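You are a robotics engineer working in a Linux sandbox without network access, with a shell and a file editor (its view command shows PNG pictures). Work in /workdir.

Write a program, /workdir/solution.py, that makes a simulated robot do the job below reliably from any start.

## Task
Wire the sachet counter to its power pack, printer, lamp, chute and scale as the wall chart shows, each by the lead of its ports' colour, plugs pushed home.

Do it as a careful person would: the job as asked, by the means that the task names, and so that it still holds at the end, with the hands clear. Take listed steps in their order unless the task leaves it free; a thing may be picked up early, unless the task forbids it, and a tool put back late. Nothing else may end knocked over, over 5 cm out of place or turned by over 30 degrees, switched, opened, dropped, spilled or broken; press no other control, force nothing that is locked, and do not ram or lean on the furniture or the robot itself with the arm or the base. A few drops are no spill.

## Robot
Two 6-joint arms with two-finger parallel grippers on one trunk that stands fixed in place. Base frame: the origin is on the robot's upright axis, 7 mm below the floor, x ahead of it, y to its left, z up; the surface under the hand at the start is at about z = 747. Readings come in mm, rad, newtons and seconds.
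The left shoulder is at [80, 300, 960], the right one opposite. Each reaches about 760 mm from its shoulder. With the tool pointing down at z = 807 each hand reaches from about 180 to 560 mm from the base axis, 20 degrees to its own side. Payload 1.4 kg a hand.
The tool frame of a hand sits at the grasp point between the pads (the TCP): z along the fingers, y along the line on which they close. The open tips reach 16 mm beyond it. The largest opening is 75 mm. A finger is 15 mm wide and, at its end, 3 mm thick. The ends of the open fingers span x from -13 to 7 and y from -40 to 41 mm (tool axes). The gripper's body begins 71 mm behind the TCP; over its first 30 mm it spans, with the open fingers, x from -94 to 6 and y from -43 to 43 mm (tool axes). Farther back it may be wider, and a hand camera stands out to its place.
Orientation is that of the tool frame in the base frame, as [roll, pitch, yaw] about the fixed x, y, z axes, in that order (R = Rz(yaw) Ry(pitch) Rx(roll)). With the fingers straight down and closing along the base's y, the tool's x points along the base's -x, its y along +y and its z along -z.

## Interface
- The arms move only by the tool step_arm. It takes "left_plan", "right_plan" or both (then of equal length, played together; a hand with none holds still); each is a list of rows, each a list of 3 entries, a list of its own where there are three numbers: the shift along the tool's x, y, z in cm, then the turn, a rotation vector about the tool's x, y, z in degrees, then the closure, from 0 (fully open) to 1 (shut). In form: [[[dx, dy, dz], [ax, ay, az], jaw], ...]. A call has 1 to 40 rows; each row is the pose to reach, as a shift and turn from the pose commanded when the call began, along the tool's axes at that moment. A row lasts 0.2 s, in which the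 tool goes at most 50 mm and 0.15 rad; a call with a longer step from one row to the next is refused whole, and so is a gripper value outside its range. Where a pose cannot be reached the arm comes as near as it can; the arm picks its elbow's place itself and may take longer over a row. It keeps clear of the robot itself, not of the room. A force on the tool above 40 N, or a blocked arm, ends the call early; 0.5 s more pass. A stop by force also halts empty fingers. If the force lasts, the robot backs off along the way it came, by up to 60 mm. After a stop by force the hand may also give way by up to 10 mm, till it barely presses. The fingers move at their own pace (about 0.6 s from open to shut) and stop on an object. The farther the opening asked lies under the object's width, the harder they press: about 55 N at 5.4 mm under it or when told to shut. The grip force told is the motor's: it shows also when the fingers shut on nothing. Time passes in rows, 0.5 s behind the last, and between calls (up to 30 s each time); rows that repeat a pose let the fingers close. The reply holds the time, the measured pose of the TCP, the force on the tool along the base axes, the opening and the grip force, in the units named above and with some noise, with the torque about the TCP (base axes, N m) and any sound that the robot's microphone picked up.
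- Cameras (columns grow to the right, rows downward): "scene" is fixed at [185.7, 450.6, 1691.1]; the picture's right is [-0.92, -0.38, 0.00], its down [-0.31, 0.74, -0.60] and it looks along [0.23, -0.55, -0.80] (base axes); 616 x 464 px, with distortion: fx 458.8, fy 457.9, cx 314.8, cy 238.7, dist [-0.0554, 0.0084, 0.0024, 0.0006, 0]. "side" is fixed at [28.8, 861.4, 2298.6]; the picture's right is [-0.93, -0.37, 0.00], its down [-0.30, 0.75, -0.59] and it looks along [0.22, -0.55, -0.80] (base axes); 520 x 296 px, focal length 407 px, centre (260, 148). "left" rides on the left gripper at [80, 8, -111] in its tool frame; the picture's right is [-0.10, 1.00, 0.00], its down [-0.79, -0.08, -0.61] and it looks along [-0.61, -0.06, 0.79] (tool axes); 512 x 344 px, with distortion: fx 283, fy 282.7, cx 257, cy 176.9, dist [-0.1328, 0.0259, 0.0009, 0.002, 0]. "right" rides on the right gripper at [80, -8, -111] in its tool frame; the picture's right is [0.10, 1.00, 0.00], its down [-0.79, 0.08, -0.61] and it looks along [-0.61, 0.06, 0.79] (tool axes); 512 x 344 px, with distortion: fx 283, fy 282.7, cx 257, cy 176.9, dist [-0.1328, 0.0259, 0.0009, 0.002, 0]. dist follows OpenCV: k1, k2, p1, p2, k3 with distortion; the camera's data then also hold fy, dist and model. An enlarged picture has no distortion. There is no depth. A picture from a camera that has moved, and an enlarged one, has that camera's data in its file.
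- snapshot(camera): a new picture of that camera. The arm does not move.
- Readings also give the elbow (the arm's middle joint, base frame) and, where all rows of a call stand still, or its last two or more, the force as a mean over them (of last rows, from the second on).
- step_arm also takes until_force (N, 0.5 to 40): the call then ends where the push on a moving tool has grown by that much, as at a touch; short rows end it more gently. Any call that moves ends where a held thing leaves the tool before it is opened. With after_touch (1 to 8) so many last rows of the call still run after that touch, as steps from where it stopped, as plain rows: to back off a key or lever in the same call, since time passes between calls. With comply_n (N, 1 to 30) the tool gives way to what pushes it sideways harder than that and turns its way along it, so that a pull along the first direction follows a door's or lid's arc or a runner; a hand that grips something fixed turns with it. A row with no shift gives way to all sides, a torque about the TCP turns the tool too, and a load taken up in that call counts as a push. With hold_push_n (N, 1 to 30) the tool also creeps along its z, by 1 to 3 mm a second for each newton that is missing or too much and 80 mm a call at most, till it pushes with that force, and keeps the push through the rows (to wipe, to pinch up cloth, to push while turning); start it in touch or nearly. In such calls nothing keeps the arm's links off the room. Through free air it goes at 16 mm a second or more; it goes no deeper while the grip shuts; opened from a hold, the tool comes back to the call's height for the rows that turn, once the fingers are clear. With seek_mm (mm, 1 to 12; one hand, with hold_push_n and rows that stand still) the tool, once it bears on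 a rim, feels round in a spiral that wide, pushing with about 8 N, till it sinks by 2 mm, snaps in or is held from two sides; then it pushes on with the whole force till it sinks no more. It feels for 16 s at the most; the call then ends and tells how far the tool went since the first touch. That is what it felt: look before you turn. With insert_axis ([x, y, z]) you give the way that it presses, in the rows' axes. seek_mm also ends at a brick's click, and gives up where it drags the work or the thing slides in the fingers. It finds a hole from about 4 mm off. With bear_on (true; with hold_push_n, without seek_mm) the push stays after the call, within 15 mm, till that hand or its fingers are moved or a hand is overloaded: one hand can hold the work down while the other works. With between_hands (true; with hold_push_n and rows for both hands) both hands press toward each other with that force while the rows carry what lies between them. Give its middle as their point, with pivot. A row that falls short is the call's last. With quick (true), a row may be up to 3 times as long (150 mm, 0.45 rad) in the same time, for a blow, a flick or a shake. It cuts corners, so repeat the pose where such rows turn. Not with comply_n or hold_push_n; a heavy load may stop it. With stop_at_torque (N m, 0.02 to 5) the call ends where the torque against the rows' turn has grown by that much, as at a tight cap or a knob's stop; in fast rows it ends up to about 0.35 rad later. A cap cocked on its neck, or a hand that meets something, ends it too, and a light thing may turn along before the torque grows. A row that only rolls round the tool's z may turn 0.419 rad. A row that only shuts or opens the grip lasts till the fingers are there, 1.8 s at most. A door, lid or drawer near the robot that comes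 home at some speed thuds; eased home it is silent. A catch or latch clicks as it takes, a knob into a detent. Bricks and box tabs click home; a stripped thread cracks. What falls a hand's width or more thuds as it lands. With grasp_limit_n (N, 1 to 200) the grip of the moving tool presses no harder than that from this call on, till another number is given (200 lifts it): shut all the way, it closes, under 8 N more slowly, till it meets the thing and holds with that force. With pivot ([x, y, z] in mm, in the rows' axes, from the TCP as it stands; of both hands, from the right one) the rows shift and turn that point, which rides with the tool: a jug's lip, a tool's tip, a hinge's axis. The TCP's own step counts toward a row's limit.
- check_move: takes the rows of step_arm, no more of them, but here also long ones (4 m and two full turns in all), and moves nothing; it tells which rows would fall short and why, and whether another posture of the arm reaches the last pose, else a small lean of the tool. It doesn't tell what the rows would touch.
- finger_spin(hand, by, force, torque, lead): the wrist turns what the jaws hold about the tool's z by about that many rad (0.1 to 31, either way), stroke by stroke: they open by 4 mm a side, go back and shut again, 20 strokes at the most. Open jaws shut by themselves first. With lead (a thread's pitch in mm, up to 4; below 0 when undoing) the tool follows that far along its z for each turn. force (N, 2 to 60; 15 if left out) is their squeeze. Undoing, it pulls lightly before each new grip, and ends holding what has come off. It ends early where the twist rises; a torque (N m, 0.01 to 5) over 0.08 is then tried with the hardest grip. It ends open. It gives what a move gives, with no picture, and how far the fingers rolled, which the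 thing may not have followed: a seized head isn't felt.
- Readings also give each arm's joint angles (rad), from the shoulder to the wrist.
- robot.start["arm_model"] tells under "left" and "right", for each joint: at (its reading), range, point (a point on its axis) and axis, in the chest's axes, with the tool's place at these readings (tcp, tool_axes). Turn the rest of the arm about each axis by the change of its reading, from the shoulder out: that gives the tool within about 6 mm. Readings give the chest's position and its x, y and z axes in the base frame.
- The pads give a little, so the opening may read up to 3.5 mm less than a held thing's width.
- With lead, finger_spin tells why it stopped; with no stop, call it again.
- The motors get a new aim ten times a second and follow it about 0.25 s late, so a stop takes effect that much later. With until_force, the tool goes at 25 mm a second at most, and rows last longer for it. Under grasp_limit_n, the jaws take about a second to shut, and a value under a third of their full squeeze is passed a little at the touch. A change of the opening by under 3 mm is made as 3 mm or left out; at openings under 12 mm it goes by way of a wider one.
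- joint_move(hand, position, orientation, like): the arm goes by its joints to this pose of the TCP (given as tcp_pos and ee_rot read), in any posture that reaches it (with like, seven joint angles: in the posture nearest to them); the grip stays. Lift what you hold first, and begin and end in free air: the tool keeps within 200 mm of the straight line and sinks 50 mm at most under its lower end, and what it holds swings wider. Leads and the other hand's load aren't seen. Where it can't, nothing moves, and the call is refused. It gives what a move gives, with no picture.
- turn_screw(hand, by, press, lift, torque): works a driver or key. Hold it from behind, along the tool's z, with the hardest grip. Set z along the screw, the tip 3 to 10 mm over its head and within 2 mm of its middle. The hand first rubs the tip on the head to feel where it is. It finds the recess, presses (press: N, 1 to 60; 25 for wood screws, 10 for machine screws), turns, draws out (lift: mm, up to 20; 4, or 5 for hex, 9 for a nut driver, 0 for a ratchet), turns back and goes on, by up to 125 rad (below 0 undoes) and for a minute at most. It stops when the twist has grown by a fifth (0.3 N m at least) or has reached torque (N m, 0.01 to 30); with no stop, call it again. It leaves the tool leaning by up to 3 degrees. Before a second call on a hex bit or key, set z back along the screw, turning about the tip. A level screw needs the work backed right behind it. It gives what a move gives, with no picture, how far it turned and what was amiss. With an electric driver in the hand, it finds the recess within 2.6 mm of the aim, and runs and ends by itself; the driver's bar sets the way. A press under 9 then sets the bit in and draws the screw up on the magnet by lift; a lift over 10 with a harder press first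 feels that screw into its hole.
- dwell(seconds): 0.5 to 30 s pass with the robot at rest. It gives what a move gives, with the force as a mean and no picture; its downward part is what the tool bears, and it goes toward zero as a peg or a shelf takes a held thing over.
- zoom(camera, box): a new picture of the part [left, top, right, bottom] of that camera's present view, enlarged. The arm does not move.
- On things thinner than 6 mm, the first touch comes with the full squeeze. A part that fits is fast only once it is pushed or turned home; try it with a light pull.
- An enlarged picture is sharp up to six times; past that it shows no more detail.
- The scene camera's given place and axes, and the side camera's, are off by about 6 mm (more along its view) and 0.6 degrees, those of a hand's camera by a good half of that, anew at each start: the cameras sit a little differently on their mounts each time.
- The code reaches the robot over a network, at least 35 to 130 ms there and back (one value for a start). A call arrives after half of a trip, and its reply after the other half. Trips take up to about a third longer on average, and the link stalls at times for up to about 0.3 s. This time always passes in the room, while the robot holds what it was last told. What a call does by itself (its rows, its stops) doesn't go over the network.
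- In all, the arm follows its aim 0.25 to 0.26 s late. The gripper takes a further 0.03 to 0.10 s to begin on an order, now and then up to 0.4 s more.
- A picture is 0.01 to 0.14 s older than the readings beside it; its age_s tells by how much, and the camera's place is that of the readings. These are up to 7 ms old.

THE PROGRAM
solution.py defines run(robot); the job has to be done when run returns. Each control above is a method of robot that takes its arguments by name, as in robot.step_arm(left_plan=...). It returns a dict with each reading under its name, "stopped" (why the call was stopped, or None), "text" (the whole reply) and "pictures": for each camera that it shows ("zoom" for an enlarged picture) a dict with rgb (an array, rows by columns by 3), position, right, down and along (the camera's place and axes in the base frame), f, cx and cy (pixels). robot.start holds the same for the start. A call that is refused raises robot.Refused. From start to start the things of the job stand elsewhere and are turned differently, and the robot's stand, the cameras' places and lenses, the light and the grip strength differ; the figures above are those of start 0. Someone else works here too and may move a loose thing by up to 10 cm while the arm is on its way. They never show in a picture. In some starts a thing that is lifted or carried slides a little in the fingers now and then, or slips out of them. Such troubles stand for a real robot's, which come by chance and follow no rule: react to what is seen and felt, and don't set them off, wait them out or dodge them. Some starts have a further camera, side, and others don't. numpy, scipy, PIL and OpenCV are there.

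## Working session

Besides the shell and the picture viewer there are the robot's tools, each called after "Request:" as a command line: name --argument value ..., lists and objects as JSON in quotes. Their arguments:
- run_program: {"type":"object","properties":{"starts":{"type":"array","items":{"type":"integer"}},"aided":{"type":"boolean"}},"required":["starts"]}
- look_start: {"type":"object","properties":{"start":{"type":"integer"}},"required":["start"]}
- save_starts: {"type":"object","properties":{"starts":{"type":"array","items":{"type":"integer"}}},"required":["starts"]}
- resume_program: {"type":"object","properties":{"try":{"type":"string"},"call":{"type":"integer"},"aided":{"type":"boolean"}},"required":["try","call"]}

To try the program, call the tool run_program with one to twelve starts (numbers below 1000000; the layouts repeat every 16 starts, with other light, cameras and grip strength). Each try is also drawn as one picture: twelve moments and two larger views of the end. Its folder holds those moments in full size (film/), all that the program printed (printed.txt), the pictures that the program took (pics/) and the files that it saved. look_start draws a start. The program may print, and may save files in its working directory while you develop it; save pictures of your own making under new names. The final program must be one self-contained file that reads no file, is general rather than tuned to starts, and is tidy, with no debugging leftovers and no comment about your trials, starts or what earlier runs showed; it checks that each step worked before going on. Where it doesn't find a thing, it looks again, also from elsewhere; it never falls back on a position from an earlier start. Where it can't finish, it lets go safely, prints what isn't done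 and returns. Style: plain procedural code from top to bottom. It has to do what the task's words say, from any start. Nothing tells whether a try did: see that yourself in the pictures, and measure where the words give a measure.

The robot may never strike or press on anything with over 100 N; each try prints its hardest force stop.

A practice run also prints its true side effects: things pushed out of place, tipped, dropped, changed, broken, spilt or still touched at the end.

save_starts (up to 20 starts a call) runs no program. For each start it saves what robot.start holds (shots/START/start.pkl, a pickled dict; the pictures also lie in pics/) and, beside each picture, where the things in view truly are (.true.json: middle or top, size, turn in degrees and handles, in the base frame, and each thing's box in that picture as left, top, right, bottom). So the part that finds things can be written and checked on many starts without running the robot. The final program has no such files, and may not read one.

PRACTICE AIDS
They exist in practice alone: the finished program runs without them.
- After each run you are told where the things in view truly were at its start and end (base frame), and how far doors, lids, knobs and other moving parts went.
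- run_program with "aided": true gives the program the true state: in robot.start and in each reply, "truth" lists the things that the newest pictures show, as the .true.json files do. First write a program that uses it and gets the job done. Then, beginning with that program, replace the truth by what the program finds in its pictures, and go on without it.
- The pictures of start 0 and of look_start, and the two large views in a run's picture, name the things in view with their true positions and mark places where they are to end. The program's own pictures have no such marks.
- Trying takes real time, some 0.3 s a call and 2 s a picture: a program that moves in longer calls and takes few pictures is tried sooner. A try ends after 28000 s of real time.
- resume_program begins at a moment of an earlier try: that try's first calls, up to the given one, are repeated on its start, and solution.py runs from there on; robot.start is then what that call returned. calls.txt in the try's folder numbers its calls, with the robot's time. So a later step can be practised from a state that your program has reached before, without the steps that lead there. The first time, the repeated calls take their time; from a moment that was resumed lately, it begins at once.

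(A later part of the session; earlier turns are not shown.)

```bash
cd /workdir; cat src/b_cal.py; cat src/c_plan.py
```

```text
# ---------------------------------------------------------------- pictures

def project(view, camera, points):
    local = (np.asarray(points) - camera[:3, 3]) @ camera[:3, :3]
    return view["centre"] + view["f"] * local[..., :2] / np.maximum(local[..., 2:], 1.0)


def sample(image, pixels):
    pixels = np.clip(pixels, -1e4, 1e4).astype(np.float32)
    if pixels.ndim == 2:
        return cv2.remap(image, pixels[None], None, cv2.INTER_LINEAR)[0]
    return cv2.remap(image, pixels, None, cv2.INTER_LINEAR)


def disc(radius):
    return cv2.getStructuringElement(cv2.MORPH_ELLIPSE, (2 * int(radius) + 1,) * 2)


def cover(view, camera, solids, margin):
    """A mask of the pixels that lie within margin of any of these convex solids."""
    mask = np.zeros(view["image"].shape[:2], np.uint8)
    for points in solids:
        depth = (np.asarray(points) - camera[:3, 3]) @ camera[:3, 2]
        if depth.min() > 10:
            hull = cv2.convexHull(np.round(project(view, camera, points)).astype(np.int32))
            cv2.fillConvexPoly(mask, hull, 1)
            cv2.polylines(mask, [hull], True, 1, 1 + int(2 * margin * view["f"] / depth.mean()))
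    return mask


def finger_solids(opening):
    solids = [[[x, s * (opening / 2 + y), z] for z, front, thick in pair for x in (front, 6.5) for y in (0, thick)]
              for s in (-1, 1) for pair in zip(FINGER, FINGER[1:])]
    return solids + [list(itertools.product((-94, 6.5), (-45, 45), (-64, -100)))]


def look(hand, box=WIDE):
    """A picture from the hand's camera, with the camera's place in the bench frame."""
    picture = S["robot"].zoom(camera=hand, box=[int(edge) for edge in box])["pictures"]["zoom"]
    dev_picture(hand, picture)  # DEV
    return make_view(hand, picture)


def given_camera(picture):
    u, _, vt = np.linalg.svd(np.array([picture["right"], picture["down"], picture["along"]]).T)
    return pose(u @ vt, picture["position"])


def make_view(hand, picture):
    view = {"hand": hand, "image": picture["rgb"].astype(np.float32), "f": picture["f"],
            "centre": np.array([picture["cx"], picture["cy"]]), "slack": S["slack"][hand],
            "q": inverse(hand, given_camera(picture) @ inv(S["given mount"][hand]))}
    view["camera"] = view_camera(view, S["cal"])
    fingers = cover(view, camera_mount(hand), finger_solids(S["reply"][hand + "_width"]), 1.2)
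    view["free"] = (1 - fingers).astype(np.float32)
    return view


def view_camera(view, cal):
    return true_pose(view["hand"], view["q"], cal, view["slack"]) @ camera_mount(view["hand"], cal)


def look_at(hand, point, reach):
    """An enlarged picture that shows at least reach mm around a bench-frame point."""
    lens = S["lens"][hand]
    local = apply(inv(here(hand) @ camera_mount(hand)), point)
    ray = local[:2] / max(local[2], 1.0)
    middle = np.array([lens["cx"], lens["cy"]]) + lens["f"] * ray * (1 + lens["dist"][0] * min(ray @ ray, 1.0))
    size = np.array(lens["rgb"].shape[1::-1])
    half = size * min(0.5, lens["f"] * reach / max(local[2], 1.0) / size[1])
    middle = np.clip(middle, half, size - half)
    return look(hand, np.r_[middle - half, middle + half])


def colourness(image, colour):
    """A measure that is higher on things of this colour than around them."""
    r, g, b = np.moveaxis(image + 8, -1, 0)
    mean = (r + g + b) / 3
    if colour == "white":
        return np.log(np.minimum(np.minimum(r, g), b))
    if colour == "black":
        return -np.log(np.maximum(np.maximum(r, g), b))
    return {"red": r - g, "blue": b - (r + 2 * g) / 3, "yellow": np.minimum(r, g) - b}[colour] / mean


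# ---------------------------------------------------------------- calibration

def find_finger_tips(view, brightness, mount, opening):
    y, z = np.meshgrid(np.arange(-20, 20, 0.125), np.arange(-32, 28, 0.125))
    ky, kz = np.meshgrid(np.arange(-40, 41) * 0.125, np.arange(-40, 41) * 0.125)
    inside = ((np.abs(ky) < 0.5) & (kz < -0.9)).astype(np.uint8)
    outside = ((np.abs(np.hypot(ky, kz + 1) - 3.2) < 0.3) & (kz > -1.5)).astype(np.uint8)
    tips = []
    for s in (-1, 1):
        grid = np.dstack([0 * y + FINGER_TIP[0], s * (opening / 2 + FINGER_TIP[1] + y), FINGER_TIP[2] + z])
        pixels = project(view, mount, grid)
        patch = cv2.GaussianBlur(sample(brightness, pixels), (0, 0), 1.2)
        light, dark = cv2.erode(patch, outside, borderValue=0), cv2.dilate(patch, inside, borderValue=255)
        at = np.unravel_index(np.argmax(light - dark), patch.shape)
        if light[at] < 1.3 * dark[at]:
            return None
        tip = (np.abs(y - y[at]) < 2.5) & (np.abs(z - z[at]) < 2.2) & (patch < (light[at] + dark[at]) / 2)
        end = np.nonzero(tip.sum(1) >= 5)[0].max()
        tips.append(pixels[end, round(np.nonzero(tip[end - 5:end])[1].mean())])
    return np.array(tips)


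def calibrate_mount(hand):
    """Finds how the camera sits on the hand from where it sees the open fingertips."""
    given, pictures = S["given mount"][hand], []
    S["opening"][hand] = OPEN
    for y, pitch in ((300, 5), (220, 0), (260, 50), (330, 60), (180, 10)):
        goal = inverse(hand, tool(0, pitch, [280 + pitch, y * SIDE[hand], 950 + pitch]))
        play(hand, between(hand, S["aim"][hand], goal) + [goal])
        view = look(hand, (130, 62, 382, 232))
        pictures.append(view["image"].max(2) / np.percentile(view["image"], 80) * 120)
        opening = S["reply"][hand + "_width"]
        tips = find_finger_tips(view, np.max(pictures, 0), given, opening) if len(pictures) > 1 else None
        if tips is not None:
            points = [[FINGER_TIP[0], s * (opening / 2 + FINGER_TIP[1]), FINGER_TIP[2]] for s in (-1, 1)]
            fit = least_squares(lambda x: np.r_[3 * (project(view, nudge(given, x), points) - tips).ravel(),
                                                x / [0.004, 0.004, 0.004, 4, 4, 4]], np.zeros(6), x_scale="jac")
            dev_print("mount", hand, fit.x, fit.cost)  # DEV
            if fit.cost < 15:
                S["mount"][hand] = nudge(given, fit.x)
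                return
    raise Trouble("the %s camera does not show its fingertips" % hand)


def port_place(port, cal=None):
    """Ports 0 to 4 are the counter's, 5 to 9 those of the devices, both in the order of COLOURS."""
    return np.array([0.0, (S["cal"] if cal is None else cal)[PORT_Y + port], 0.0])


def match_plate(view, camera, place, colour, blur):
    """Compares the picture with a port's plate. Gives the normal equations for the camera's nudge."""
    sight = place - camera[:3, 3]
    depth = sight @ camera[:3, 2]
    if depth < 30 or sight[0] < 0.4 * np.linalg.norm(sight):
        return None
    pixel = depth / view["f"]
    step = max(0.3, 0.6 * pixel, 0.4 * blur)
    count = int((PLATE + 2.2 + blur) / step)
    y, z = np.meshgrid(np.arange(-count, count + 1) * step, np.arange(-count, count + 1) * step)
    points = place + np.dstack([0 * y, y, z])
    pixels = project(view, camera, points)
    seen = sample(view["free"], pixels) > 0.99
    if seen.mean() < 0.2:
        return None
    patch = sample(view["image"], pixels)
    if blur:
        share = cv2.GaussianBlur(seen.astype(np.float32), (0, 0), blur / step)
        patch = cv2.GaussianBlur(patch * seen[..., None], (0, 0), blur / step) / np.maximum(share, 1e-3)[..., None]
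    soft = np.sqrt(blur ** 2 + (0.9 * pixel) ** 2 + 0.2 ** 2)
    rim, hole = box_distance(y, z, PLATE, PLATE, 1.6) / soft, box_distance(y, z, *HOLE[colour]) / soft
    thin = min(1, 0.3 / soft)
    shapes = np.dstack([ndtr(-rim), thin * np.exp(-rim ** 2 / 2), ndtr(-hole), thin * np.exp(-hole ** 2 / 2)])
    along_z, along_y = (part[seen] for part in np.gradient(shapes, step, axis=(0, 1)))
    basis = np.dstack([shapes, 1 + 0 * y, y / 100, z / 100])[seen]
    patch, rays, weight = patch[seen], points[seen] - camera[:3, 3], np.ones(seen.sum())
    for _ in range(3):
        ridge = np.diag([1, 1, 1, 1, 0, 1, 1]) * 2e-4 * len(basis)
        solver = np.linalg.inv(basis.T @ (basis * weight[:, None]) + ridge) @ (basis.T * weight)
        paints = solver @ patch
        rest = patch - basis @ paints
        error = np.linalg.norm(rest, axis=1)
        scale = max(3 * np.median(error), 0.15 * np.linalg.norm(paints[:4], axis=1).max(), 1.0)
        weight = 1 / (1 + (error / scale) ** 2) ** 2
    H, b = np.zeros((6, 6)), np.zeros(6)
    for channel in range(3):
        gy, gz = along_y @ paints[:4, channel], along_z @ paints[:4, channel]
        slope = np.c_[-(gy * rays[:, 1] + gz * rays[:, 2]) / rays[:, 0], gy, gz]
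        J = np.c_[np.cross(rays, slope), slope]
        J -= basis @ (solver @ J)
        H += J.T @ (J * weight[:, None])
        b += J.T @ (weight * rest[:, channel])
    signal = (basis[:, :4] @ paints[:4]).var(0).sum()
    noise = (weight * error ** 2).sum() / weight.sum()
    trust = step ** 2 / ((noise + 4) * 12 * soft ** 2)
    trust /= 1 + trust * (H[4, 4] + H[5, 5]) / 2 * (0.08 + 0.1 * pixel) ** 2
    return {"H": H * trust, "b": b * trust, "quality": signal / (signal + np.mean(error ** 2)),
            "seen": seen.mean(), "paint": paints[0] + paints[4]}


def find_counter(view):
    """The camera's rough place in the bench frame, from the counter's three coloured plates."""
    hsv = cv2.cvtColor(cv2.GaussianBlur(view["image"], (0, 0), 0.8) / 255, cv2.COLOR_RGB2HSV)
    blobs = []
    for hue in HUE.values():
        mask = (np.abs(wrap(hsv[..., 0] - hue)) < 22) & (hsv[..., 1] > 0.42) & (view["free"] > 0)
        outlines = cv2.findContours(mask.astype(np.uint8), cv2.RETR_EXTERNAL, cv2.CHAIN_APPROX_NONE)[0]
        solid = [cv2.moments(o) for o in outlines if cv2.contourArea(o) > max(50, 0.85 * cv2.contourArea(cv2.convexHull(o)))]
        blobs.append([(m["m10"] / m["m00"], m["m01"] / m["m00"], np.sqrt(m["m00"])) for m in solid])
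    best, best_camera = 3.0, None
    for trio in map(np.array, itertools.product(*blobs)):
        pixels, spacing = trio[:, :2], np.linalg.norm(trio[0, :2] - trio[2, :2]) / 2
        if np.linalg.norm(pixels[1] - pixels.mean(0)) > 0.1 * spacing or not 1.3 < spacing / trio[1, 2] < 2.5:
            continue
        ray = np.r_[(pixels[0] - view["centre"]), view["f"]] * PORT_PITCH / spacing
        guess = pose(view["camera"][:3, :3], -view["camera"][:3, :3] @ ray)
        places, spread = [port_place(port) for port in (2, 3, 4)], np.array([0.1, 0.05, 0.2, 100, 100, 100])
        fit = least_squares(lambda x: np.r_[3 * (project(view, nudge(guess, x), places) - pixels).ravel(), x / spread],
                            np.zeros(6), x_scale="jac")
        camera = nudge(guess, fit.x)
        for blur in (3, 2, 2, 1, 1, 0):
            plates = [match_plate(view, camera, port_place(port), COLOURS[port], blur) for port in range(blur > 1, 5)]
            plates = [plate for plate in plates if plate]
            H = np.diag(spread ** -2) + sum(plate["H"] for plate in plates)
            camera = nudge(camera, np.linalg.solve(H, sum(plate["b"] for plate in plates) - gap(camera, guess) / spread ** 2))
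        quality = sum(plate["quality"] for plate in plates)
        if quality > best:
            best, best_camera = quality, camera
    return best_camera


def camera_slopes(view, cal):
    """How the view's camera moves with each entry of the calibration."""
    camera, slopes = view_camera(view, cal), np.zeros((6, len(cal)))
    for entry in [*range(4), *range(HAND_AT[view["hand"]], HAND_AT[view["hand"]] + 10)]:
        slopes[:, entry] = gap(view_camera(view, cal + 1e-5 * np.eye(len(cal))[entry]), camera) / 1e-5
    return slopes


def learn_camera(view, camera):
    """Takes a roughly known place of the camera into the calibration."""
    cal, noise = S["cal"], np.diag([0.01, 0.01, 0.01, 3.0, 3.0, 3.0]) ** 2
    for _ in range(4):
        J = camera_slopes(view, cal)
        gain = S["doubt"] @ J.T @ np.linalg.inv(J @ S["doubt"] @ J.T + noise)
        cal = S["cal"] + gain @ (gap(camera, view_camera(view, cal)) + J @ (cal - S["cal"]))
    S["cal"], S["doubt"] = cal, S["doubt"] - gain @ J @ S["doubt"]
    view["camera"] = camera


def aim_at_plates(view, ports, reach=22):
    """Turns the view's camera so that the coloured plates fall roughly where they are seen."""
    y, z = np.meshgrid(np.arange(-reach - 19.0, reach + 20), np.arange(-reach - 19.0, reach + 20))
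    total, used = np.zeros(y.shape), []
    for port in ports:
        pixels = project(view, view["camera"], port_place(port) + np.dstack([0 * y, y, z]))
        if COLOURS[port % 5] in HUE and sample(view["free"], pixels).mean() > 0.7:
            patch = np.clip(colourness(sample(view["image"], pixels), COLOURS[port % 5]), 0.2, 0.7)
            total += cv2.blur(patch, (27, 27)) - cv2.blur(patch, (39, 39))
            used.append(port_place(port))
    if used:
        row, column = np.unravel_index(np.argmax(total[19:-19, 19:-19]), (2 * reach + 1,) * 2)
        wanted = np.mean(used, 0) - view["camera"][:3, 3]
        seen = wanted + [0, column - reach, row - reach]
        view["camera"] = nudge(view["camera"], np.r_[np.cross(seen, wanted) / (wanted @ wanted), 0, 0, 0])


def learn_plates(view):
    """Fits the view to the plates found so far and takes the result into the calibration."""
    size = len(PRIOR)
    prior = np.diag(np.r_[np.zeros(size), np.array([0.002, 0.004, 0.002, 0.5, 0.5, 0.7]) ** -2])
    prior[:size, :size] = np.linalg.inv(S["doubt"])
    J = np.c_[camera_slopes(view, S["cal"]), np.eye(6)]
    expected, camera, change = view_camera(view, S["cal"]), view["camera"], np.zeros(size + 6)
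    for blur in (4, 3, 2, 1, 0, 0):
        H, b, good = prior.copy(), np.zeros(size + 6), 0
        for port in S["found"]:
            plate = match_plate(view, camera, port_place(port, S["cal"] + change[:size]), COLOURS[port % 5], blur)
            if plate and plate["seen"] > 0.5 and plate["quality"] > (0.3 if blur else 0.65) and (port % 5 or blur < 3):
                A, now = J.copy(), gap(camera, expected)
                A[4, PORT_Y + port] -= 1
                now[4] -= change[PORT_Y + port]
                H += A.T @ plate["H"] @ A
                b += A.T @ (plate["b"] + plate["H"] @ now)
                good += 1
        change = np.linalg.solve(H, b)
        camera = nudge(expected, J @ change)
    dev_print("learn", view["hand"], good, round(change @ prior @ change, 1), J @ change * [57, 57, 57, 1, 1, 1])  # DEV
    if good < 2 or change @ prior @ change > 60:
        return False
    S["cal"], S["doubt"] = S["cal"] + change[:size], np.linalg.inv(H)[:size, :size]
    view["camera"] = camera
    return True


def find_device_ports(view):
    """Looks along the row, on both sides of the counter, for the plates that are still missing."""
    ys = np.arange(-520.0, 521.0)
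    y, z = np.meshgrid(ys, np.arange(-18.0, 19.0))
    pixels = project(view, view["camera"], np.dstack([0 * y, y, z]))
    strip, free = sample(view["image"], pixels), sample(view["free"], pixels)
    usable = (cv2.blur(free, (37, 37))[18] > 0.97) & (np.abs(ys) > 2.7 * PORT_PITCH)
    usable &= np.abs(ys - view["camera"][1, 3]) < -0.9 * view["camera"][0, 3]
    for port in sorted(set(range(5, 10)) - set(S["found"])):
        colour = COLOURS[port - 5]
        measure = colourness(strip, colour)
        score = np.where(usable, (cv2.blur(measure, (27, 27)) - cv2.blur(measure, (37, 37)))[18], -1)
        if colour == "white":
            score = np.where(usable, (cv2.blur(measure, (23, 15)) - cv2.blur(measure, (13, 5)))[18], -1)
        for _ in range(3):
            if score.max() <= 0:
                break
            place = np.array([0, ys[np.argmax(score)], 0])
            score[np.abs(ys - place[1]) < 15] = -1
            for blur in (2, 1, 1, 0, 0):
                plate = match_plate(view, view["camera"], place, colour, blur)
                if not plate:
                    break
                place[1:] -= np.linalg.solve(plate["H"][4:, 4:] + 0.1 * np.eye(2), plate["b"][4:])
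            if plate and plate["quality"] > 0.75 and abs(place[2]) < 3 and name_colour(plate["paint"]) == colour:
                S["cal"][PORT_Y + port] = place[1]
                S["found"].append(port)
                dev_print("port", colour, place, plate["quality"])  # DEV
                break


def name_colour(rgb):
    hue, saturation, value = cv2.cvtColor(np.float32(np.clip(rgb, 1, 255) / 255)[None, None], cv2.COLOR_RGB2HSV)[0, 0]
    if saturation > 0.45 and value > 0.15:
        return min(HUE, key=lambda colour: abs(wrap(hue - HUE[colour])))
    return "white" if value > 0.35 else "black"


def calibrate_arm(hand):
    """Finds the counter, then looks at the row of ports from many sides."""
    s = SIDE[hand]
    S["opening"][hand] = 10.0
    for y, heading, pitch in ((90, 0, 45), (60, -25, 45), (160, 15, 45), (0, 0, 38), (120, -10, 52)):
        goal = inverse(hand, tool(heading * s, pitch, [330, y * s, 930]))
        play(hand, between(hand, S["aim"][hand], goal) + [goal])
        view = look(hand)
        camera = find_counter(view)
        if camera is not None:
            learn_camera(view, camera)
            if learn_plates(view):
                break
    else:
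        raise Trouble("the %s camera does not find the counter" % hand)
    find_device_ports(view)
    tour = [(-130, -60, 90, 0, 40), (-75, -70, 50, 0, 52), (-130, -90, 75, 40, 40), (-130, 30, 75, 35, 30),
            (-75, 70, 50, 0, 52), (-130, 150, 75, -40, 45), (-130, 200, 80, 0, 45), (-75, 240, 50, 0, 52),
            (-130, 200, 75, 35, 45), (-140, 310, 90, -30, 30), (-130, 290, 80, 0, 45)]
    for x, y, z, heading, pitch in tour:
        goal = tool(heading * s, pitch, [x, y * s, z])
        if room_at(hand, goal, 10.0) < 8:
            continue
        travel(hand, goal)
        view = look(hand)
        aim_at_plates(view, S["found"])
        if learn_plates(view):
            find_device_ports(view)


# ---------------------------------------------------------------- moving about

def hand_points(hand, opening):
    """Balls (x, y, z, radius) in the tool frame that outline the hand, its camera and its wrist."""
    balls = [[x, s * (opening / 2 + thick), z, 0] for z, front, thick in FINGER for x in (front, 6.5) for s in (-1, 1)]
    balls += [[x, y, z, 0] for x in (-94, 6.5) for y in (-44, 44) for z in (-70, -100)]
    return np.array(balls + [[87, 8 * SIDE[hand], -120, 18], [*WRIST, 36]])


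def clearance(hand, q, opening):
    """The least distance of the hand from the devices, the wall and the robot's own trunk."""
    balls = hand_points(hand, opening)
    T = forward(hand, q + S["cal"][HAND_AT[hand]:][:6])
    link = turn("z", -SIDE[hand] * q[0]) @ turn("y", q[1] + q[2] + q[3])
    motors = apply(T, WRIST) + np.array([[-62, 0, 0], [0, 0, -WRIST_LINK]]) @ link.T
    points, radius = np.r_[apply(T, balls[:, :3]), motors], np.r_[balls[:, 3], 36, 42]
    trunk = np.maximum(points[:, 0] - TRUNK_FRONT, np.abs(points[:, 2] - TRUNK_MIDDLE) - TRUNK_HALF)
    shoulder = np.maximum(np.hypot(points[:, 0] - 60, np.abs(points[:, 1]) - 300) - 46, points[:, 2] - 1000)
    trunk = np.minimum(trunk, shoulder)
    x, y, z = apply(inv(bench_in_base(S["cal"])), points).T
    ports = [port_place(port)[1] for port in S["found"]]
    devices = np.maximum(-x, z - 220)
    room = min((devices - radius).min(), (trunk - radius).min())
    if len(ports) == 10:
        weights = np.max([-40 - x, max(ports) + 42 - y, z - TABLE - 70], axis=0)
        room = min(room, (weights - radius).min(), (y - min(ports) + 175 - radius).min())
    return room


def room_at(hand, T, opening):
    """The clearance at a pose, in mm; the room left to the joints' ends counts at 200 mm a radian."""
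    q = joints_for(hand, T)
    room = 200 * joint_room(q)
    return room if room < 0 else min(room, clearance(hand, q, opening))


def lowest(hand, T):
    balls = hand_points(hand, 20.0)
    return (apply(T, balls[:, :3])[:, 2] - balls[:, 3]).min()


def allowed(hand, path):
    """Asks the robot whether the arm would get through these joint aims."""
    rows = rows_for(hand, path[::-1 - len(path) // 40][::-1])
    text = S["robot"].check_move(**{hand + "_plan": rows})["text"]
    dev_check(hand, path, text)  # DEV
    return "fall short" not in text


def find_way(hand, q0, q1, opening, floor):
    """Rows from q0 to q1 that keep the hand clear and above floor, or None."""
    start, goal = true_pose(hand, q0), true_pose(hand, q1)
    need = min(15, clearance(hand, q0, opening) - 1, clearance(hand, q1, opening) - 1)
    floor = min(floor, lowest(hand, start) - 3, lowest(hand, goal) - 3)
    swept = between(hand, q0, q1, 22.0, 0.1)
    shares = np.arange(1, len(swept) + 1) / len(swept)
    for bow in ([0, 0, 0], None, [0, 0, 35], [-35, 0, 0], [-35, 0, 35], [35, 0, 0], [-70, 0, 35], [0, 0, 80], [70, 0, 0]):
        path = swept
        if bow is not None:
            places = [start[:3, 3] * (1 - t) + goal[:3, 3] * t + np.sin(np.pi * t) * np.array(bow) for t in shares]
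            path = [joints_for(hand, pose(true_pose(hand, q)[:3, :3], place)) for q, place in zip(swept, places)]
        if all(joint_room(q) > 0.01 and clearance(hand, q, opening) > need and lowest(hand, true_pose(hand, q)) > floor
               for q in path) and allowed(hand, path):
            return [q for a, b in zip([q0] + path, path) for q in between(hand, a, b, 35.0, 0.14)]
    return None


def travel(hand, goal, floor=20.0):
    path = find_way(hand, S["aim"][hand], joints_for(hand, goal), max(S["opening"][hand], 17.0), floor)
    if path is None:
        raise Trouble("no clear way for the %s arm" % hand)
    go(hand, path + path[-1:])


def park_joints(hand):
    return inverse(hand, tool(0, 25, [270, 345 * SIDE[hand], 1060]))


def park(hand):
    if np.abs(S["aim"][hand] - park_joints(hand)).max() > 0.05:
        travel(hand, true_pose(hand, park_joints(hand)))


def get_ready(robot):
    """Draws both arms back from the work and calibrates them."""
    S.clear()
    S.update(robot=robot, reply=robot.start, found=list(range(5)), doubt=np.diag(PRIOR ** 2), cal=np.zeros(len(PRIOR)),
             plugged=[], slack=dict.fromkeys(SIDE, 0.0), opening=dict.fromkeys(SIDE, OPEN))
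    S["cal"][PORT_Y:PORT_Y + 5] = PORT_PITCH * np.arange(2, -3, -1)
    S["lens"] = {hand: robot.start["pictures"][hand] for hand in SIDE}
    S["given mount"] = {hand: inv(read_pose(hand)) @ given_camera(S["lens"][hand]) for hand in SIDE}
    S["trail"] = {hand: 0.85 * np.array([FRICTION, FRICTION]) for hand in SIDE}
    S["mount"] = dict(S["given mount"])
    S["aim"] = {hand: read_joints(hand) for hand in SIDE}
    for hand in SIDE:
        start = read_pose(hand)
        back = inverse(hand, shifted(start, x=min(0, 290 - start[0, 3]), z=np.clip(980 - start[2, 3], -10, 80)))
        play(hand, between(hand, S["aim"][hand], back) + between(hand, back, park_joints(hand)))
        parked = forward(hand, park_joints(hand))
        take_reply(robot.joint_move(hand=hand, position=list(parked[:3, 3]),
                                    orientation=list(Rotation.from_matrix(parked[:3, :3]).as_euler("xyz"))))
        S["aim"][hand] = park_joints(hand)
    for hand in SIDE:
        calibrate_mount(hand)
        calibrate_arm(hand)
        park(hand)
    dev_print("cal", S["cal"][:14], np.degrees(S["cal"][14:24]), np.degrees(S["cal"][24:]))  # DEV
```

```bash
cd /workdir; cat src/d_see.py; cat src/e_grip.py; cat src/e8.py; cat src/dev.py; cat lg.sh
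```

```text
# ---------------------------------------------------------------- finding the plugs

def lying(x, y, heading):
    """The pose of a plug that lies on the table."""
    return pose(turn("z", np.radians(heading)), [x, y, TABLE + RADIUS])


def heading_of(plug):
    return np.degrees(np.arctan2(plug[1, 0], plug[0, 0]))


def seat(port):
    """The pose of a plug that is home in this port."""
    return pose(np.eye(3), port_place(port) - [BODY, 0, 0])


def ring(x, half_y, half_z, radius):
    angles = np.radians(np.arange(5, 360, 10))
    c, s = np.cos(angles), np.sin(angles)
    return np.c_[0 * c + x, (half_y - radius) * np.sign(c) + radius * c, (half_z - radius) * np.sign(s) + radius * s]


def plug_solids(colour):
    """The body, the boot and the pin of a plug, each as its rear ring followed by its front ring."""
    half, (thin, thick) = WIDTH[colour] / 2, BOOT_RADII
    section = (half, RADIUS, RADIUS if half == RADIUS else CORNER)
    return [np.r_[ring(-BODY, *section), ring(BODY, *section)],
            np.r_[ring(-BODY - BOOT, thin, thin, thin), ring(-BODY, thick, thick, thick)],
            np.r_[ring(BODY, *PIN_SECTION[colour]), ring(BODY + PIN[colour] - 1, *PIN_SECTION[colour])]]


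def map_at(layer, points):
    """The values of a map layer under bench-frame points."""
    return sample(layer, np.asarray(points)[..., :2] - MAP_CORNER)


def against_table(patch, seen):
    """The log ratio of a top view to the bare table around each place, and where the table is."""
    shade = np.log(patch + 4)
    shade = (shade - np.median(shade[seen], axis=0)) * seen[..., None]
    grey = shade.mean(2)
    level = cv2.medianBlur(np.uint8(np.clip(128 + 100 * grey, 0, 255)), 61) / 100 - 1.28
    bare = np.uint8(seen & (np.ptp(cv2.blur(shade, (3, 3)), axis=2) < 0.1) & (np.abs(grey - level) < 0.1) & (level > -0.7))
    bare = cv2.morphologyEx(cv2.medianBlur(bare, 3), cv2.MORPH_OPEN, disc(4))
    weight = np.float32(bare * (np.abs(grey - level) < 0.06))
    ground = cv2.GaussianBlur(shade * weight[..., None], (0, 0), 14) / (cv2.GaussianBlur(weight, (0, 0), 14) + 1e-4)[..., None]
    table = np.zeros_like(bare)
    parts = [part[:, 0] for part in cv2.findContours(bare, cv2.RETR_EXTERNAL, cv2.CHAIN_APPROX_SIMPLE)[0]
             if cv2.contourArea(part) > 1000]
    if parts:
        rim = np.concatenate(parts)
        cv2.fillConvexPoly(table, cv2.convexHull(np.r_[rim, rim + np.int32([60, 0])]), 1)
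    return shade - ground, bare, table * seen


def make_map(views):
    """Layers over the table, a pixel to the mm: how much each place looks like each colour's lead."""
    x, y = np.meshgrid(np.arange(MAP_CORNER[0], 0), np.arange(MAP_CORNER[1], -MAP_CORNER[1]))
    grid = np.dstack([x, y, 0 * x + TABLE + 5])
    layers = {name: np.zeros(x.shape, np.float32) for name in COLOURS + ["bare", "table", "weight"]}
    layers["shade"] = np.zeros(grid.shape, np.float32)  # DEV
    plugged = [apply(seat(port), solid) for port in S["plugged"] for solid in plug_solids(COLOURS[port % 5])[:2]]
    for view in views:
        pixels = project(view, view["camera"], grid)
        seen = (sample(view["free"], pixels) > 0.99) & (x < -3)
        if seen.sum() < 2000:
            continue
        shade, bare, table = against_table(sample(cv2.GaussianBlur(view["image"], (0, 0), 0.7), pixels), seen)
        r, g, b = np.moveaxis(shade, -1, 0)
        new = {"black": -shade.max(2), "white": shade.min(2), "yellow": np.minimum(r, g) - b,
               "red": r - np.maximum(g, b), "blue": b - (r + 2 * g) / 3}
        loose = table * (1 - sample(cover(view, view["camera"], plugged, 3), pixels))
        for colour in COLOURS:
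            full = np.clip(cv2.blur(new[colour] * table, (9, 9))[:, :-12].max(), *CONTRAST[colour])
            new[colour] = np.clip(new[colour] / full / 0.6 - (0.6 if colour == "black" else 0.4), 0, 1) * loose
        inner = np.minimum(cv2.distanceTransform(np.uint8(seen | (x >= -3)), cv2.DIST_L2, 3), 30)
        new.update(bare=bare, table=table, weight=inner / np.linalg.norm(grid - view["camera"][:3, 3], axis=2) ** 2)
        new["shade"] = shade  # DEV
        better = new["weight"] > layers["weight"]
        for name in new:
            layers[name][better] = new[name][better]
    return layers


def plug_pattern(colour, heading):
    """Weights that add up to 1 over a plug with its cord and bare table around it."""
    x, y = np.meshgrid(np.arange(-36, 37), np.arange(-36, 37))
    along, across, _ = np.moveaxis(np.dstack([x, y, 0 * x]) @ turn("z", np.radians(heading)), -1, 0)
    distance = box_distance(along, across, BODY, WIDTH[colour] / 2, 1)
    body = np.clip(-distance - 0.5, 0, 1)
    around = np.clip(3 - np.abs(distance - 4), 0, 1) * ((along > -BODY) | (np.abs(across) > 6))
    cord = np.clip(2.5 - np.abs(across), 0, 1) * (np.abs(along + BODY + 10) < 9)
    ahead = (np.abs(across) < 9) * (np.abs(along - BODY - 13) < 8)
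    return np.float32(0.8 * body / body.sum() + 0.2 * cord / cord.sum() - 0.6 * around / around.sum() - 0.7 * ahead / ahead.sum())


def find_plugs(layers, colour):
    """The plugs of this colour on the map, the clearest first."""
    layer = np.pad(layers[colour], 50)
    bulk, found = cv2.blur(layer, (11, 11)), []
    patterns = [plug_pattern(colour, heading) for heading in range(0, 360, 5)]
    for _ in range(10):
        row, column = np.unravel_index(np.argmax(bulk), bulk.shape)
        if bulk[row, column] < 0.55:
            break
        part = layer[row - 48:row + 49, column - 48:column + 49]
        scores = np.array([cv2.matchTemplate(part, pattern, cv2.TM_CCORR) for pattern in patterns])
        step, dy, dx = np.unravel_index(np.argmax(scores), scores.shape)
        found.append((scores.max(), lying(*(np.array([column + dx, row + dy]) - 62 + MAP_CORNER), 5 * step)))
        cv2.circle(bulk, (int(column), int(row)), 14, 0, -1)
    plugs = []
    for score, plug in sorted(found, key=lambda entry: -entry[0]):
        if all(np.linalg.norm(plug[:2, 3] - other[:2, 3]) > 16 for other in plugs):
            dev_print("  plug", colour, plug[:2, 3], round(heading_of(plug)), score)  # DEV
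        if score > 0.5 and all(np.linalg.norm(plug[:2, 3] - other[:2, 3]) > 16 for other in plugs):
            plugs.append(plug)
    return plugs


def plug_edges(colour, eye):
    """The edges of a plug that show from eye (in the plug's frame), as short pieces."""
    pieces = []
    for part, solid in enumerate(plug_solids(colour)):
        rear, front = np.split(solid, 2)
        facing = np.sum(np.cross(np.roll(rear, -1, 0) - rear, front - rear) * (eye - rear), axis=1) > 0
        lines = [np.stack([rear, np.roll(rear, -1, 0)], 1)[facing | (eye[0] < rear[0, 0])],
                 np.stack([front, np.roll(front, -1, 0)], 1)[facing | (eye[0] > front[0, 0])],
                 np.stack([rear, front], 1)[facing != np.roll(facing, 1)]]
        for a, b in np.concatenate(lines):
            points = np.linspace(a, b, 2 + int(np.linalg.norm(b - a) / 1.5))
            pieces += [(part, *pair) for pair in zip(points, points[1:])]
    parts, starts, ends = map(np.array, zip(*pieces))
    rays = starts[:, None] + np.arange(1, 45)[:, None] * eye / np.linalg.norm(eye)
    inside = box_distance(rays[..., 1], rays[..., 2], WIDTH[colour] / 2, RADIUS, RADIUS) < 0
    shown = (parts == 0) | ~(inside & (np.abs(rays[..., 0]) < BODY)).any(1)
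    return np.stack([starts, ends])[:, shown]


def edge_field(image):
    """The strength and the doubled direction of the edges in a picture, whatever their contrast."""
    dy, dx = np.gradient(cv2.GaussianBlur(np.log(image + 15), (0, 0), 1.6), axis=(0, 1))
    energy = (dx * dx + dy * dy).sum(2)
    scale = cv2.GaussianBlur(energy, (0, 0), 4) + 4 * np.median(energy) + 1e-5
    return np.dstack([(dx * dx - dy * dy).sum(2), 2 * (dx * dy).sum(2)]) / scale[..., None]


def fit_plug(views, colour, guess, spread):
    """Fits the plug's edges to the views, and tells how well they match.

    spread is how far off the guess may be: roll, pitch and yaw in degrees, then x, y and z,
    all along the plug's own axes.
    """
    spread = np.r_[np.radians(spread[:3]), spread[3:]]
    fields, random = [edge_field(view["image"]) for view in views], np.random.default_rng(0)
    trials, plug = 1.3 * random.normal(size=(3000, 6)), guess
    for blur in (0.9, 0.7, 0.5, 0.4, 0.3, 0.2, 0.2, 0.12, 0.12):
        turns = Rotation.from_rotvec(trials[:, :3] * spread[:3]).as_matrix()
        match = 0
        for view, field in zip(views, fields):
            eye = apply(inv(plug), view["camera"][:3, 3])
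            edges = plug_edges(colour, eye)[:, None] @ turns.transpose(0, 2, 1) + (trials[:, 3:] * spread[3:])[:, None]
            starts, ends = project(view, inv(guess) @ view["camera"], edges)
            sigma = blur * view["f"] / np.linalg.norm(eye)
            found = sample(cv2.GaussianBlur(field, (0, 0), sigma), (starts + ends) / 2) * np.hypot(1, sigma / 1.5)
            u, v = np.moveaxis(ends - starts, -1, 0)
            length = np.hypot(u, v) + 1e-6
            match = match + (((v * v - u * u) * found[..., 0] - 2 * u * v * found[..., 1]) / length).sum(1) / length.sum(1)
        order = np.argsort((trials ** 2).sum(1) / 2 - 30 * match)
        best = trials[order[:40]]
        plug = guess @ nudge(np.eye(4), best[0] * spread)
        trials = np.r_[best, np.repeat(best, 25, 0) + random.normal(size=(1000, 40)) @ (best - best.mean(0)) / 10]
    dev_fit(views, colour, guess, plug, match[order[0]] / len(views))  # DEV
    return plug, match[order[0]] / len(views)


# ---------------------------------------------------------------- taking a plug

def grip_pose(pitch, along, lift=0.0):
    """The tool in the plug's frame, with the fingers' lowest corner lift above the plug's underside."""
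    angle = np.radians(pitch)
    return tool(0, pitch, [along, 0, 6.5 * np.sin(angle) + 16 * np.cos(angle) - RADIUS + lift])


def sight_plug(hand, colour, guess, spread, reach):
    """Takes a close picture of a plug; gives its pose, the match and the line of sight."""
    view = look_at(hand, guess[:3, 3], reach)
    plug, match = fit_plug([view], colour, guess, spread)
    ray = plug[:3, 3] - view["camera"][:3, 3]
    return plug, match, ray / np.linalg.norm(ray)


def take(hand, colour, plug, grip):
    """Grips a plug that lies on the table and lifts it. Gives its pose in the tool frame."""
    S["opening"][hand] = WIDTH[colour] + 12
    travel(hand, shifted(plug @ grip_pose(15, -13), z=65))
    found = find_plugs(make_map([look_at(hand, plug[:3, 3], 70)]), colour)
    plug = min(found, key=lambda p: np.linalg.norm(p[:3, 3] - plug[:3, 3]))
    above, match, steep = sight_plug(hand, colour, plug, [0.1, 2, 4, 2.5, 1.5, 0.1], 30)
    travel(hand, shifted(above @ grip, z=26))
    plug, match, flat = sight_plug(hand, colour, above, [3, 3, 1.5, 0.1, 2, 3.5], 26)
    plug[:3, 3] += flat * np.linalg.lstsq(np.c_[flat, steep], above[:3, 3] - plug[:3, 3], rcond=None)[0][0]
    dev_print("plug at", plug[:3, 3], heading_of(plug), "tilt", np.degrees(np.arcsin(plug[2, 0])))  # DEV
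    goal = pose(turn("z", np.radians(heading_of(plug))), plug[:3, 3]) @ grip
    settle(hand, shifted(goal, z=16), TIPS, [1.8, 1.8, 4])
    steer(hand, shifted(goal, z=2), TIPS)
    settle(hand, shifted(goal, z=1), TIPS, [2, 2, 4], 2)
    press(hand, goal, TIPS, [0, 0, -3.5])
    dev_print("down", gap(here(hand), goal) * [57, 57, 57, 1, 1, 1])  # DEV
    width = set_fingers(hand, 0.0)
    along = apply(inv(here(hand) @ inv(grip)), plug[:3, 3])[0]
    glide(hand, shifted(goal, z=40), 12)
    held = inv(grip) @ pose(np.eye(3), [along, 0, 0])
    plug, match, _ = sight_plug(hand, colour, here(hand) @ held, [1.5, 3, 0.8, 1, 0.5, 1.5], 19)
    dev_print("taken", width, along)  # DEV
    return inv(here(hand)) @ plug


# ---------------------------------------------------------------- plugging in

def sight_port(hand, port, hidden):
    """How the bench frame has to be moved so that the plates near this port are where the hand sees them."""
    view = look_at(hand, port_place(port), 70)
    solids = [apply(seat(other), solid) for other in S["plugged"] for solid in plug_solids(COLOURS[other % 5])[:2]]
    view["free"] *= 1 - cover(view, view["camera"], solids + hidden, 1.5)
    arm = np.eye(6)
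    arm[3:, :3] = np.cross(np.eye(3), port_place(port) - view["camera"][:3, 3]).T
    prior, camera = arm.T @ np.diag(np.array([0.008, 0.008, 0.008, 3, 2, 2]) ** -2.0) @ arm, view["camera"]
    for blur in (3, 2, 2, 1, 1, 0, 0):
        plates = {other: match_plate(view, camera, port_place(other), COLOURS[other % 5], blur) for other in range(10)}
        plates = {other: plate for other, plate in plates.items()
                  if plate and plate["quality"] > (0.25 if blur else 0.6) and (other % 5 or blur < 3)}
        share = {other: 1.0 if other == port else 0.2 for other in plates}
        H = prior + sum(share[other] * plate["H"] for other, plate in plates.items())
        b = sum(share[other] * plate["b"] for other, plate in plates.items()) - prior @ gap(camera, view["camera"])
        camera = nudge(camera, np.linalg.solve(H, b))
    error = view["camera"] @ inv(camera)
    dev_print("  port", port, gap(error @ seat(port), seat(port)) * [57, 57, 57, 1, 1, 1], {k: round(p["quality"], 2) for k, p in plates.items()})  # DEV
    return error


def survey():
    views = []
    for hand in SIDE:
        s = SIDE[hand]; S["opening"][hand] = 0.0
        near = inv(bench_in_base(S["cal"])) @ tool(0, 0, [250, 190 * s, 965])
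        for x in (max(near[0, 3], -270), -160):
            goal = tool(0, 0, [x, 200 * s - 10, 195])
            dev_print("survey room", room_at(hand, goal, 0.0))
            if room_at(hand, goal, 0.0) > 5:
                travel(hand, goal)
                views += [look(hand, box) for box in ((0, 0, 300, 202), (212, 0, 512, 202))]
        park(hand)
    L = make_map(views)
    plugs = {c: find_plugs(L, c)[:2] for c in COLOURS}
    dev_save("map", np.vstack(dev_map_image(L, sum(plugs.values(), []))))
    return L, plugs

def one(hand, colour, plug, port):
    G = grip_pose(LEAN, -13.5)
    held = take(hand, colour, plug, G)
    travel(hand, shifted(seat(port) @ G, x=-60, z=20), 10)
    glide(hand, shifted(seat(port) @ inv(held), x=-36, z=-4), 10)
    plug, match, _ = sight_plug(hand, colour, here(hand) @ held, [1, 3, 0.5, 0.7, 0.4, 1.0], 19)
    held = inv(here(hand)) @ plug
    err = sight_port(hand, port, [apply(plug, s) for s in plug_solids(colour)])
    mouth = shifted(err @ seat(port), x=-PIN[colour]) @ inv(held)
    tip = apply(held, [BODY + PIN[colour], 0, 0])
    where = lambda: apply(here(hand), tip) - apply(mouth, tip)
    force = lambda: turn("z", -S["cal"][0]) @ S["reply"][hand + "_wrist_force"]
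    rng = np.random.default_rng(3)
    for k in range(16):
        off = rng.normal(0, 1.3, 2) * (0 < k < 9)
        settle(hand, shifted(mouth, -3, *off), tip, [2, 0.9, 0.9]); a = where()
        steer(hand, shifted(mouth, 2, *off), tip); b = where()
        press(hand, shifted(mouth, b[0], *b[1:]), tip, [6, 0, 0]); c = where()
        press(hand, shifted(mouth, c[0], *c[1:]), tip, [6, 0, 0]); d = where()
        dev_print("PECK", colour, off, a, b, c, d, force())
        if k >= 9 and d[0] > 0.6 * PIN[colour]: break
        press(hand, shifted(mouth, d[0] - 1, *d[1:]), tip, [0, 0, 0])
        glide(hand, shifted(mouth, -12, *d[1:]), 6)
        if where()[0] > 4: dev_print("stuck in", where(), force()); break
    for F in (10, 15, 20, 25, 30):
        d = where(); press(hand, shifted(mouth, *d), tip, [F, 0, 0]); dev_print("PUSH", F, where(), force(), gap(here(hand), mouth)[:3] * 57)
        if "snap" in S["reply"]["text"]: break
    sight_plug(hand, colour, here(hand) @ held, [1, 3, 0.5, 1.7, 0.4, 1.0], 19)
    press(hand, shifted(mouth, PIN[colour]), tip, [0, 0, 0]); dev_print("REST", where(), force())
    set_fingers(hand, WIDTH[colour] + 12)
    glide(hand, shifted(here(hand), x=-12, z=30), 10)
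    travel(hand, tool(0, 12, [-85, port_place(port)[1], 70]))
    err = sight_port(hand, port, [apply(seat(port), s) for s in plug_solids(colour)[:2]])
    sight_plug(hand, colour, err @ seat(port), [1, 1, 1, 3, 0.3, 0.3], 30)
    S["plugged"].append(port)
    park(hand)

def run(robot):
    get_ready(robot)
    G = grip_pose(LEAN, -13.5)
    for _ in range(3):
        L, plugs = survey()
        options = []
        for i, colour in enumerate(COLOURS):
            ports = sorted([p for p in (i, i + 5) if p not in S["plugged"]], key=lambda p: port_place(p)[1])
            for plug, port in zip(sorted(plugs[colour][:len(ports)], key=lambda p: p[1, 3]), ports):
                free = 1 - max(map_at(L[c], apply(plug, [[x, y, 0] for x in range(-25, 12, 3) for y in range(-20, 21, 2)])).max() for c in COLOURS[1:] if c != colour)
                for hand in SIDE:
                    room = min(room_at(hand, plug @ G, 30), room_at(hand, seat(port) @ G, 13) + 25, room_at(hand, shifted(plug @ grip_pose(15, -13), z=65), 30))
                    if room > 8 and len(ports) == 2: options.append((min(room, 20) + 100 * free + 15 * (colour in ("white", "blue")), hand, colour, plug, port))
        best = max(options, key=lambda o: o[0]); dev_print("choose", best[1], best[2], best[3][:3, 3], best[4], len(options))
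        one(*best[1:])
import pickle, time, os
np.set_printoptions(precision=2, suppress=True, linewidth=200, legacy="1.25")
DEV = {"n": 0, "log": None}
def dev_print(*a):
    if DEV["log"] is None: DEV["log"] = open("log.txt", "a")
    print("[%s|%d]" % (S["reply"].get("t"), DEV["n"]), *[round(float(x), 2) if isinstance(x, (float, np.floating)) else x for x in a], file=DEV["log"], flush=True)
def dev_state():
    return {k: v for k, v in S.items() if k not in ("robot", "lens", "map")}
def dev_reply(r):
    DEV["n"] += 1
    extra = [l for l in r["text"].split("\n") if not l.startswith(("left_", "right_", "t:", "chest", "left joints", "right joints", "stops so far", "hardest"))]
    if extra: dev_print("   >>", extra)
    with open("replies.pkl", "ab") as f: pickle.dump((DEV["n"], dict(S["aim"]), {k: v for k, v in r.items() if k not in ("pictures", "text")}), f)
def dev_picture(hand, picture):
    DEV["n"] += 1
    if not os.path.exists("lens.pkl"): pickle.dump(S["lens"], open("lens.pkl", "wb"))
    st = dev_state(); st["reply"] = {k: v for k, v in S["reply"].items() if k not in ("pictures", "text")}
    with open("shots.pkl", "ab") as f: pickle.dump((DEV["n"], hand, {k: v for k, v in picture.items() if k != "rgb"}, st), f)
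def dev_truth(colour, near=None):
    ts = [t for t in S["reply"].get("truth") or [] if t["name"] == colour + " plug"]
    out = []
    for t in ts:
        heading = t["yaw"] + 90 - np.degrees(S["cal"][0])
        p = apply(inv(bench_in_base(S["cal"])), t["centre"]) - (PIN[colour] - BOOT) / 2 * np.array([np.cos(np.radians(heading)), np.sin(np.radians(heading)), 0])
        out.append(np.r_[p, wrap(heading), t["tilt"]])
    if near is not None and out: return min(out, key=lambda o: np.linalg.norm(o[:2] - near[:2]))
    return out
def dev_save(name, rgb):
    os.makedirs("dbg", exist_ok=True)
    cv2.imwrite("dbg/%04d_%s.jpg" % (DEV["n"], name), np.clip(rgb, 0, 255).astype(np.uint8)[:, :, ::-1], [cv2.IMWRITE_JPEG_QUALITY, 92])
def dev_map_image(layers, plugs=()):
    a = np.clip(120 * np.exp(layers["shade"]), 0, 255) * (0.5 + 0.5 * layers["table"][..., None])
    b = np.full(a.shape, 110.0) * (0.5 + 0.5 * layers["table"][..., None])
    for c, rgb in zip(COLOURS, [(0, 0, 0), (255, 255, 255), (255, 220, 0), (255, 0, 0), (0, 60, 255)]):
        b += layers[c][..., None] * (np.array(rgb) - b)
    b = np.ascontiguousarray(b)
    for p in plugs:
        pts = np.round(apply(p, [[-16, 11, 0], [16, 11, 0], [30, 0, 0], [16, -11, 0], [-16, -11, 0]])[:, :2] - MAP_CORNER).astype(np.int32)
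        cv2.polylines(b, [pts], True, (0, 255, 0), 1)
    return [np.ascontiguousarray(i.transpose(1, 0, 2)[::-1, ::-1]).astype(np.uint8) for i in (a, b)]
def dev_resume(robot, folder, n):
    with open("/workdir/runs/%s/shots.pkl" % folder, "rb") as f:
        while True:
            k, hand, pic, st = pickle.load(f)
            if k > n: break
    assert k == n + 1
    S.clear(); S.update(st); S["robot"] = robot; S["reply"] = robot.start; DEV["n"] = n
    S["lens"] = pickle.load(open("/workdir/runs/%s/lens.pkl" % folder, "rb"))
def dev_overlay(view, colour, plugs):
    im = view["image"]; im = np.clip(255 * (im / np.percentile(im, 99)) ** 0.7, 0, 255).astype(np.uint8).copy()
    for plug, rgb in zip(plugs, [(0, 255, 0), (255, 0, 255)]):
        for p in project(view, view["camera"], apply(plug, plug_edges(colour, apply(inv(plug), view["camera"][:3, 3])).mean(0))):
            cv2.circle(im, tuple(int(round(x * 16)) for x in p), 16, rgb, -1, cv2.LINE_AA, 4)
    return im[::-1, ::-1].copy()
def dev_fit(views, colour, guess, plug, match):
    dev_print("  fit", colour, gap(inv(guess) @ plug, np.eye(4)) * [57.3, 57.3, 57.3, 1, 1, 1], match)
    dev_save("fit", np.hstack([dev_overlay(v, colour, [plug]) for v in views]))
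def dev_check(hand, path, text):
    DEV["n"] += 1
    if "fall short" in text or DEV["n"] < 14: dev_print("   check", text[:200], [int(clearance(hand, q, 17)) for q in path])
#!/bin/bash
# lg.sh run pattern [width]
grep -h "$2" runs/$1/log.txt | sed -e 's/  */ /g' -e 's/\[ /[/g' -e 's/ \]/]/g' -e 's/\(\.[0-9]\)[0-9]\([] ]\)/\1\2/g' | cut -c1-${3:-170}
```

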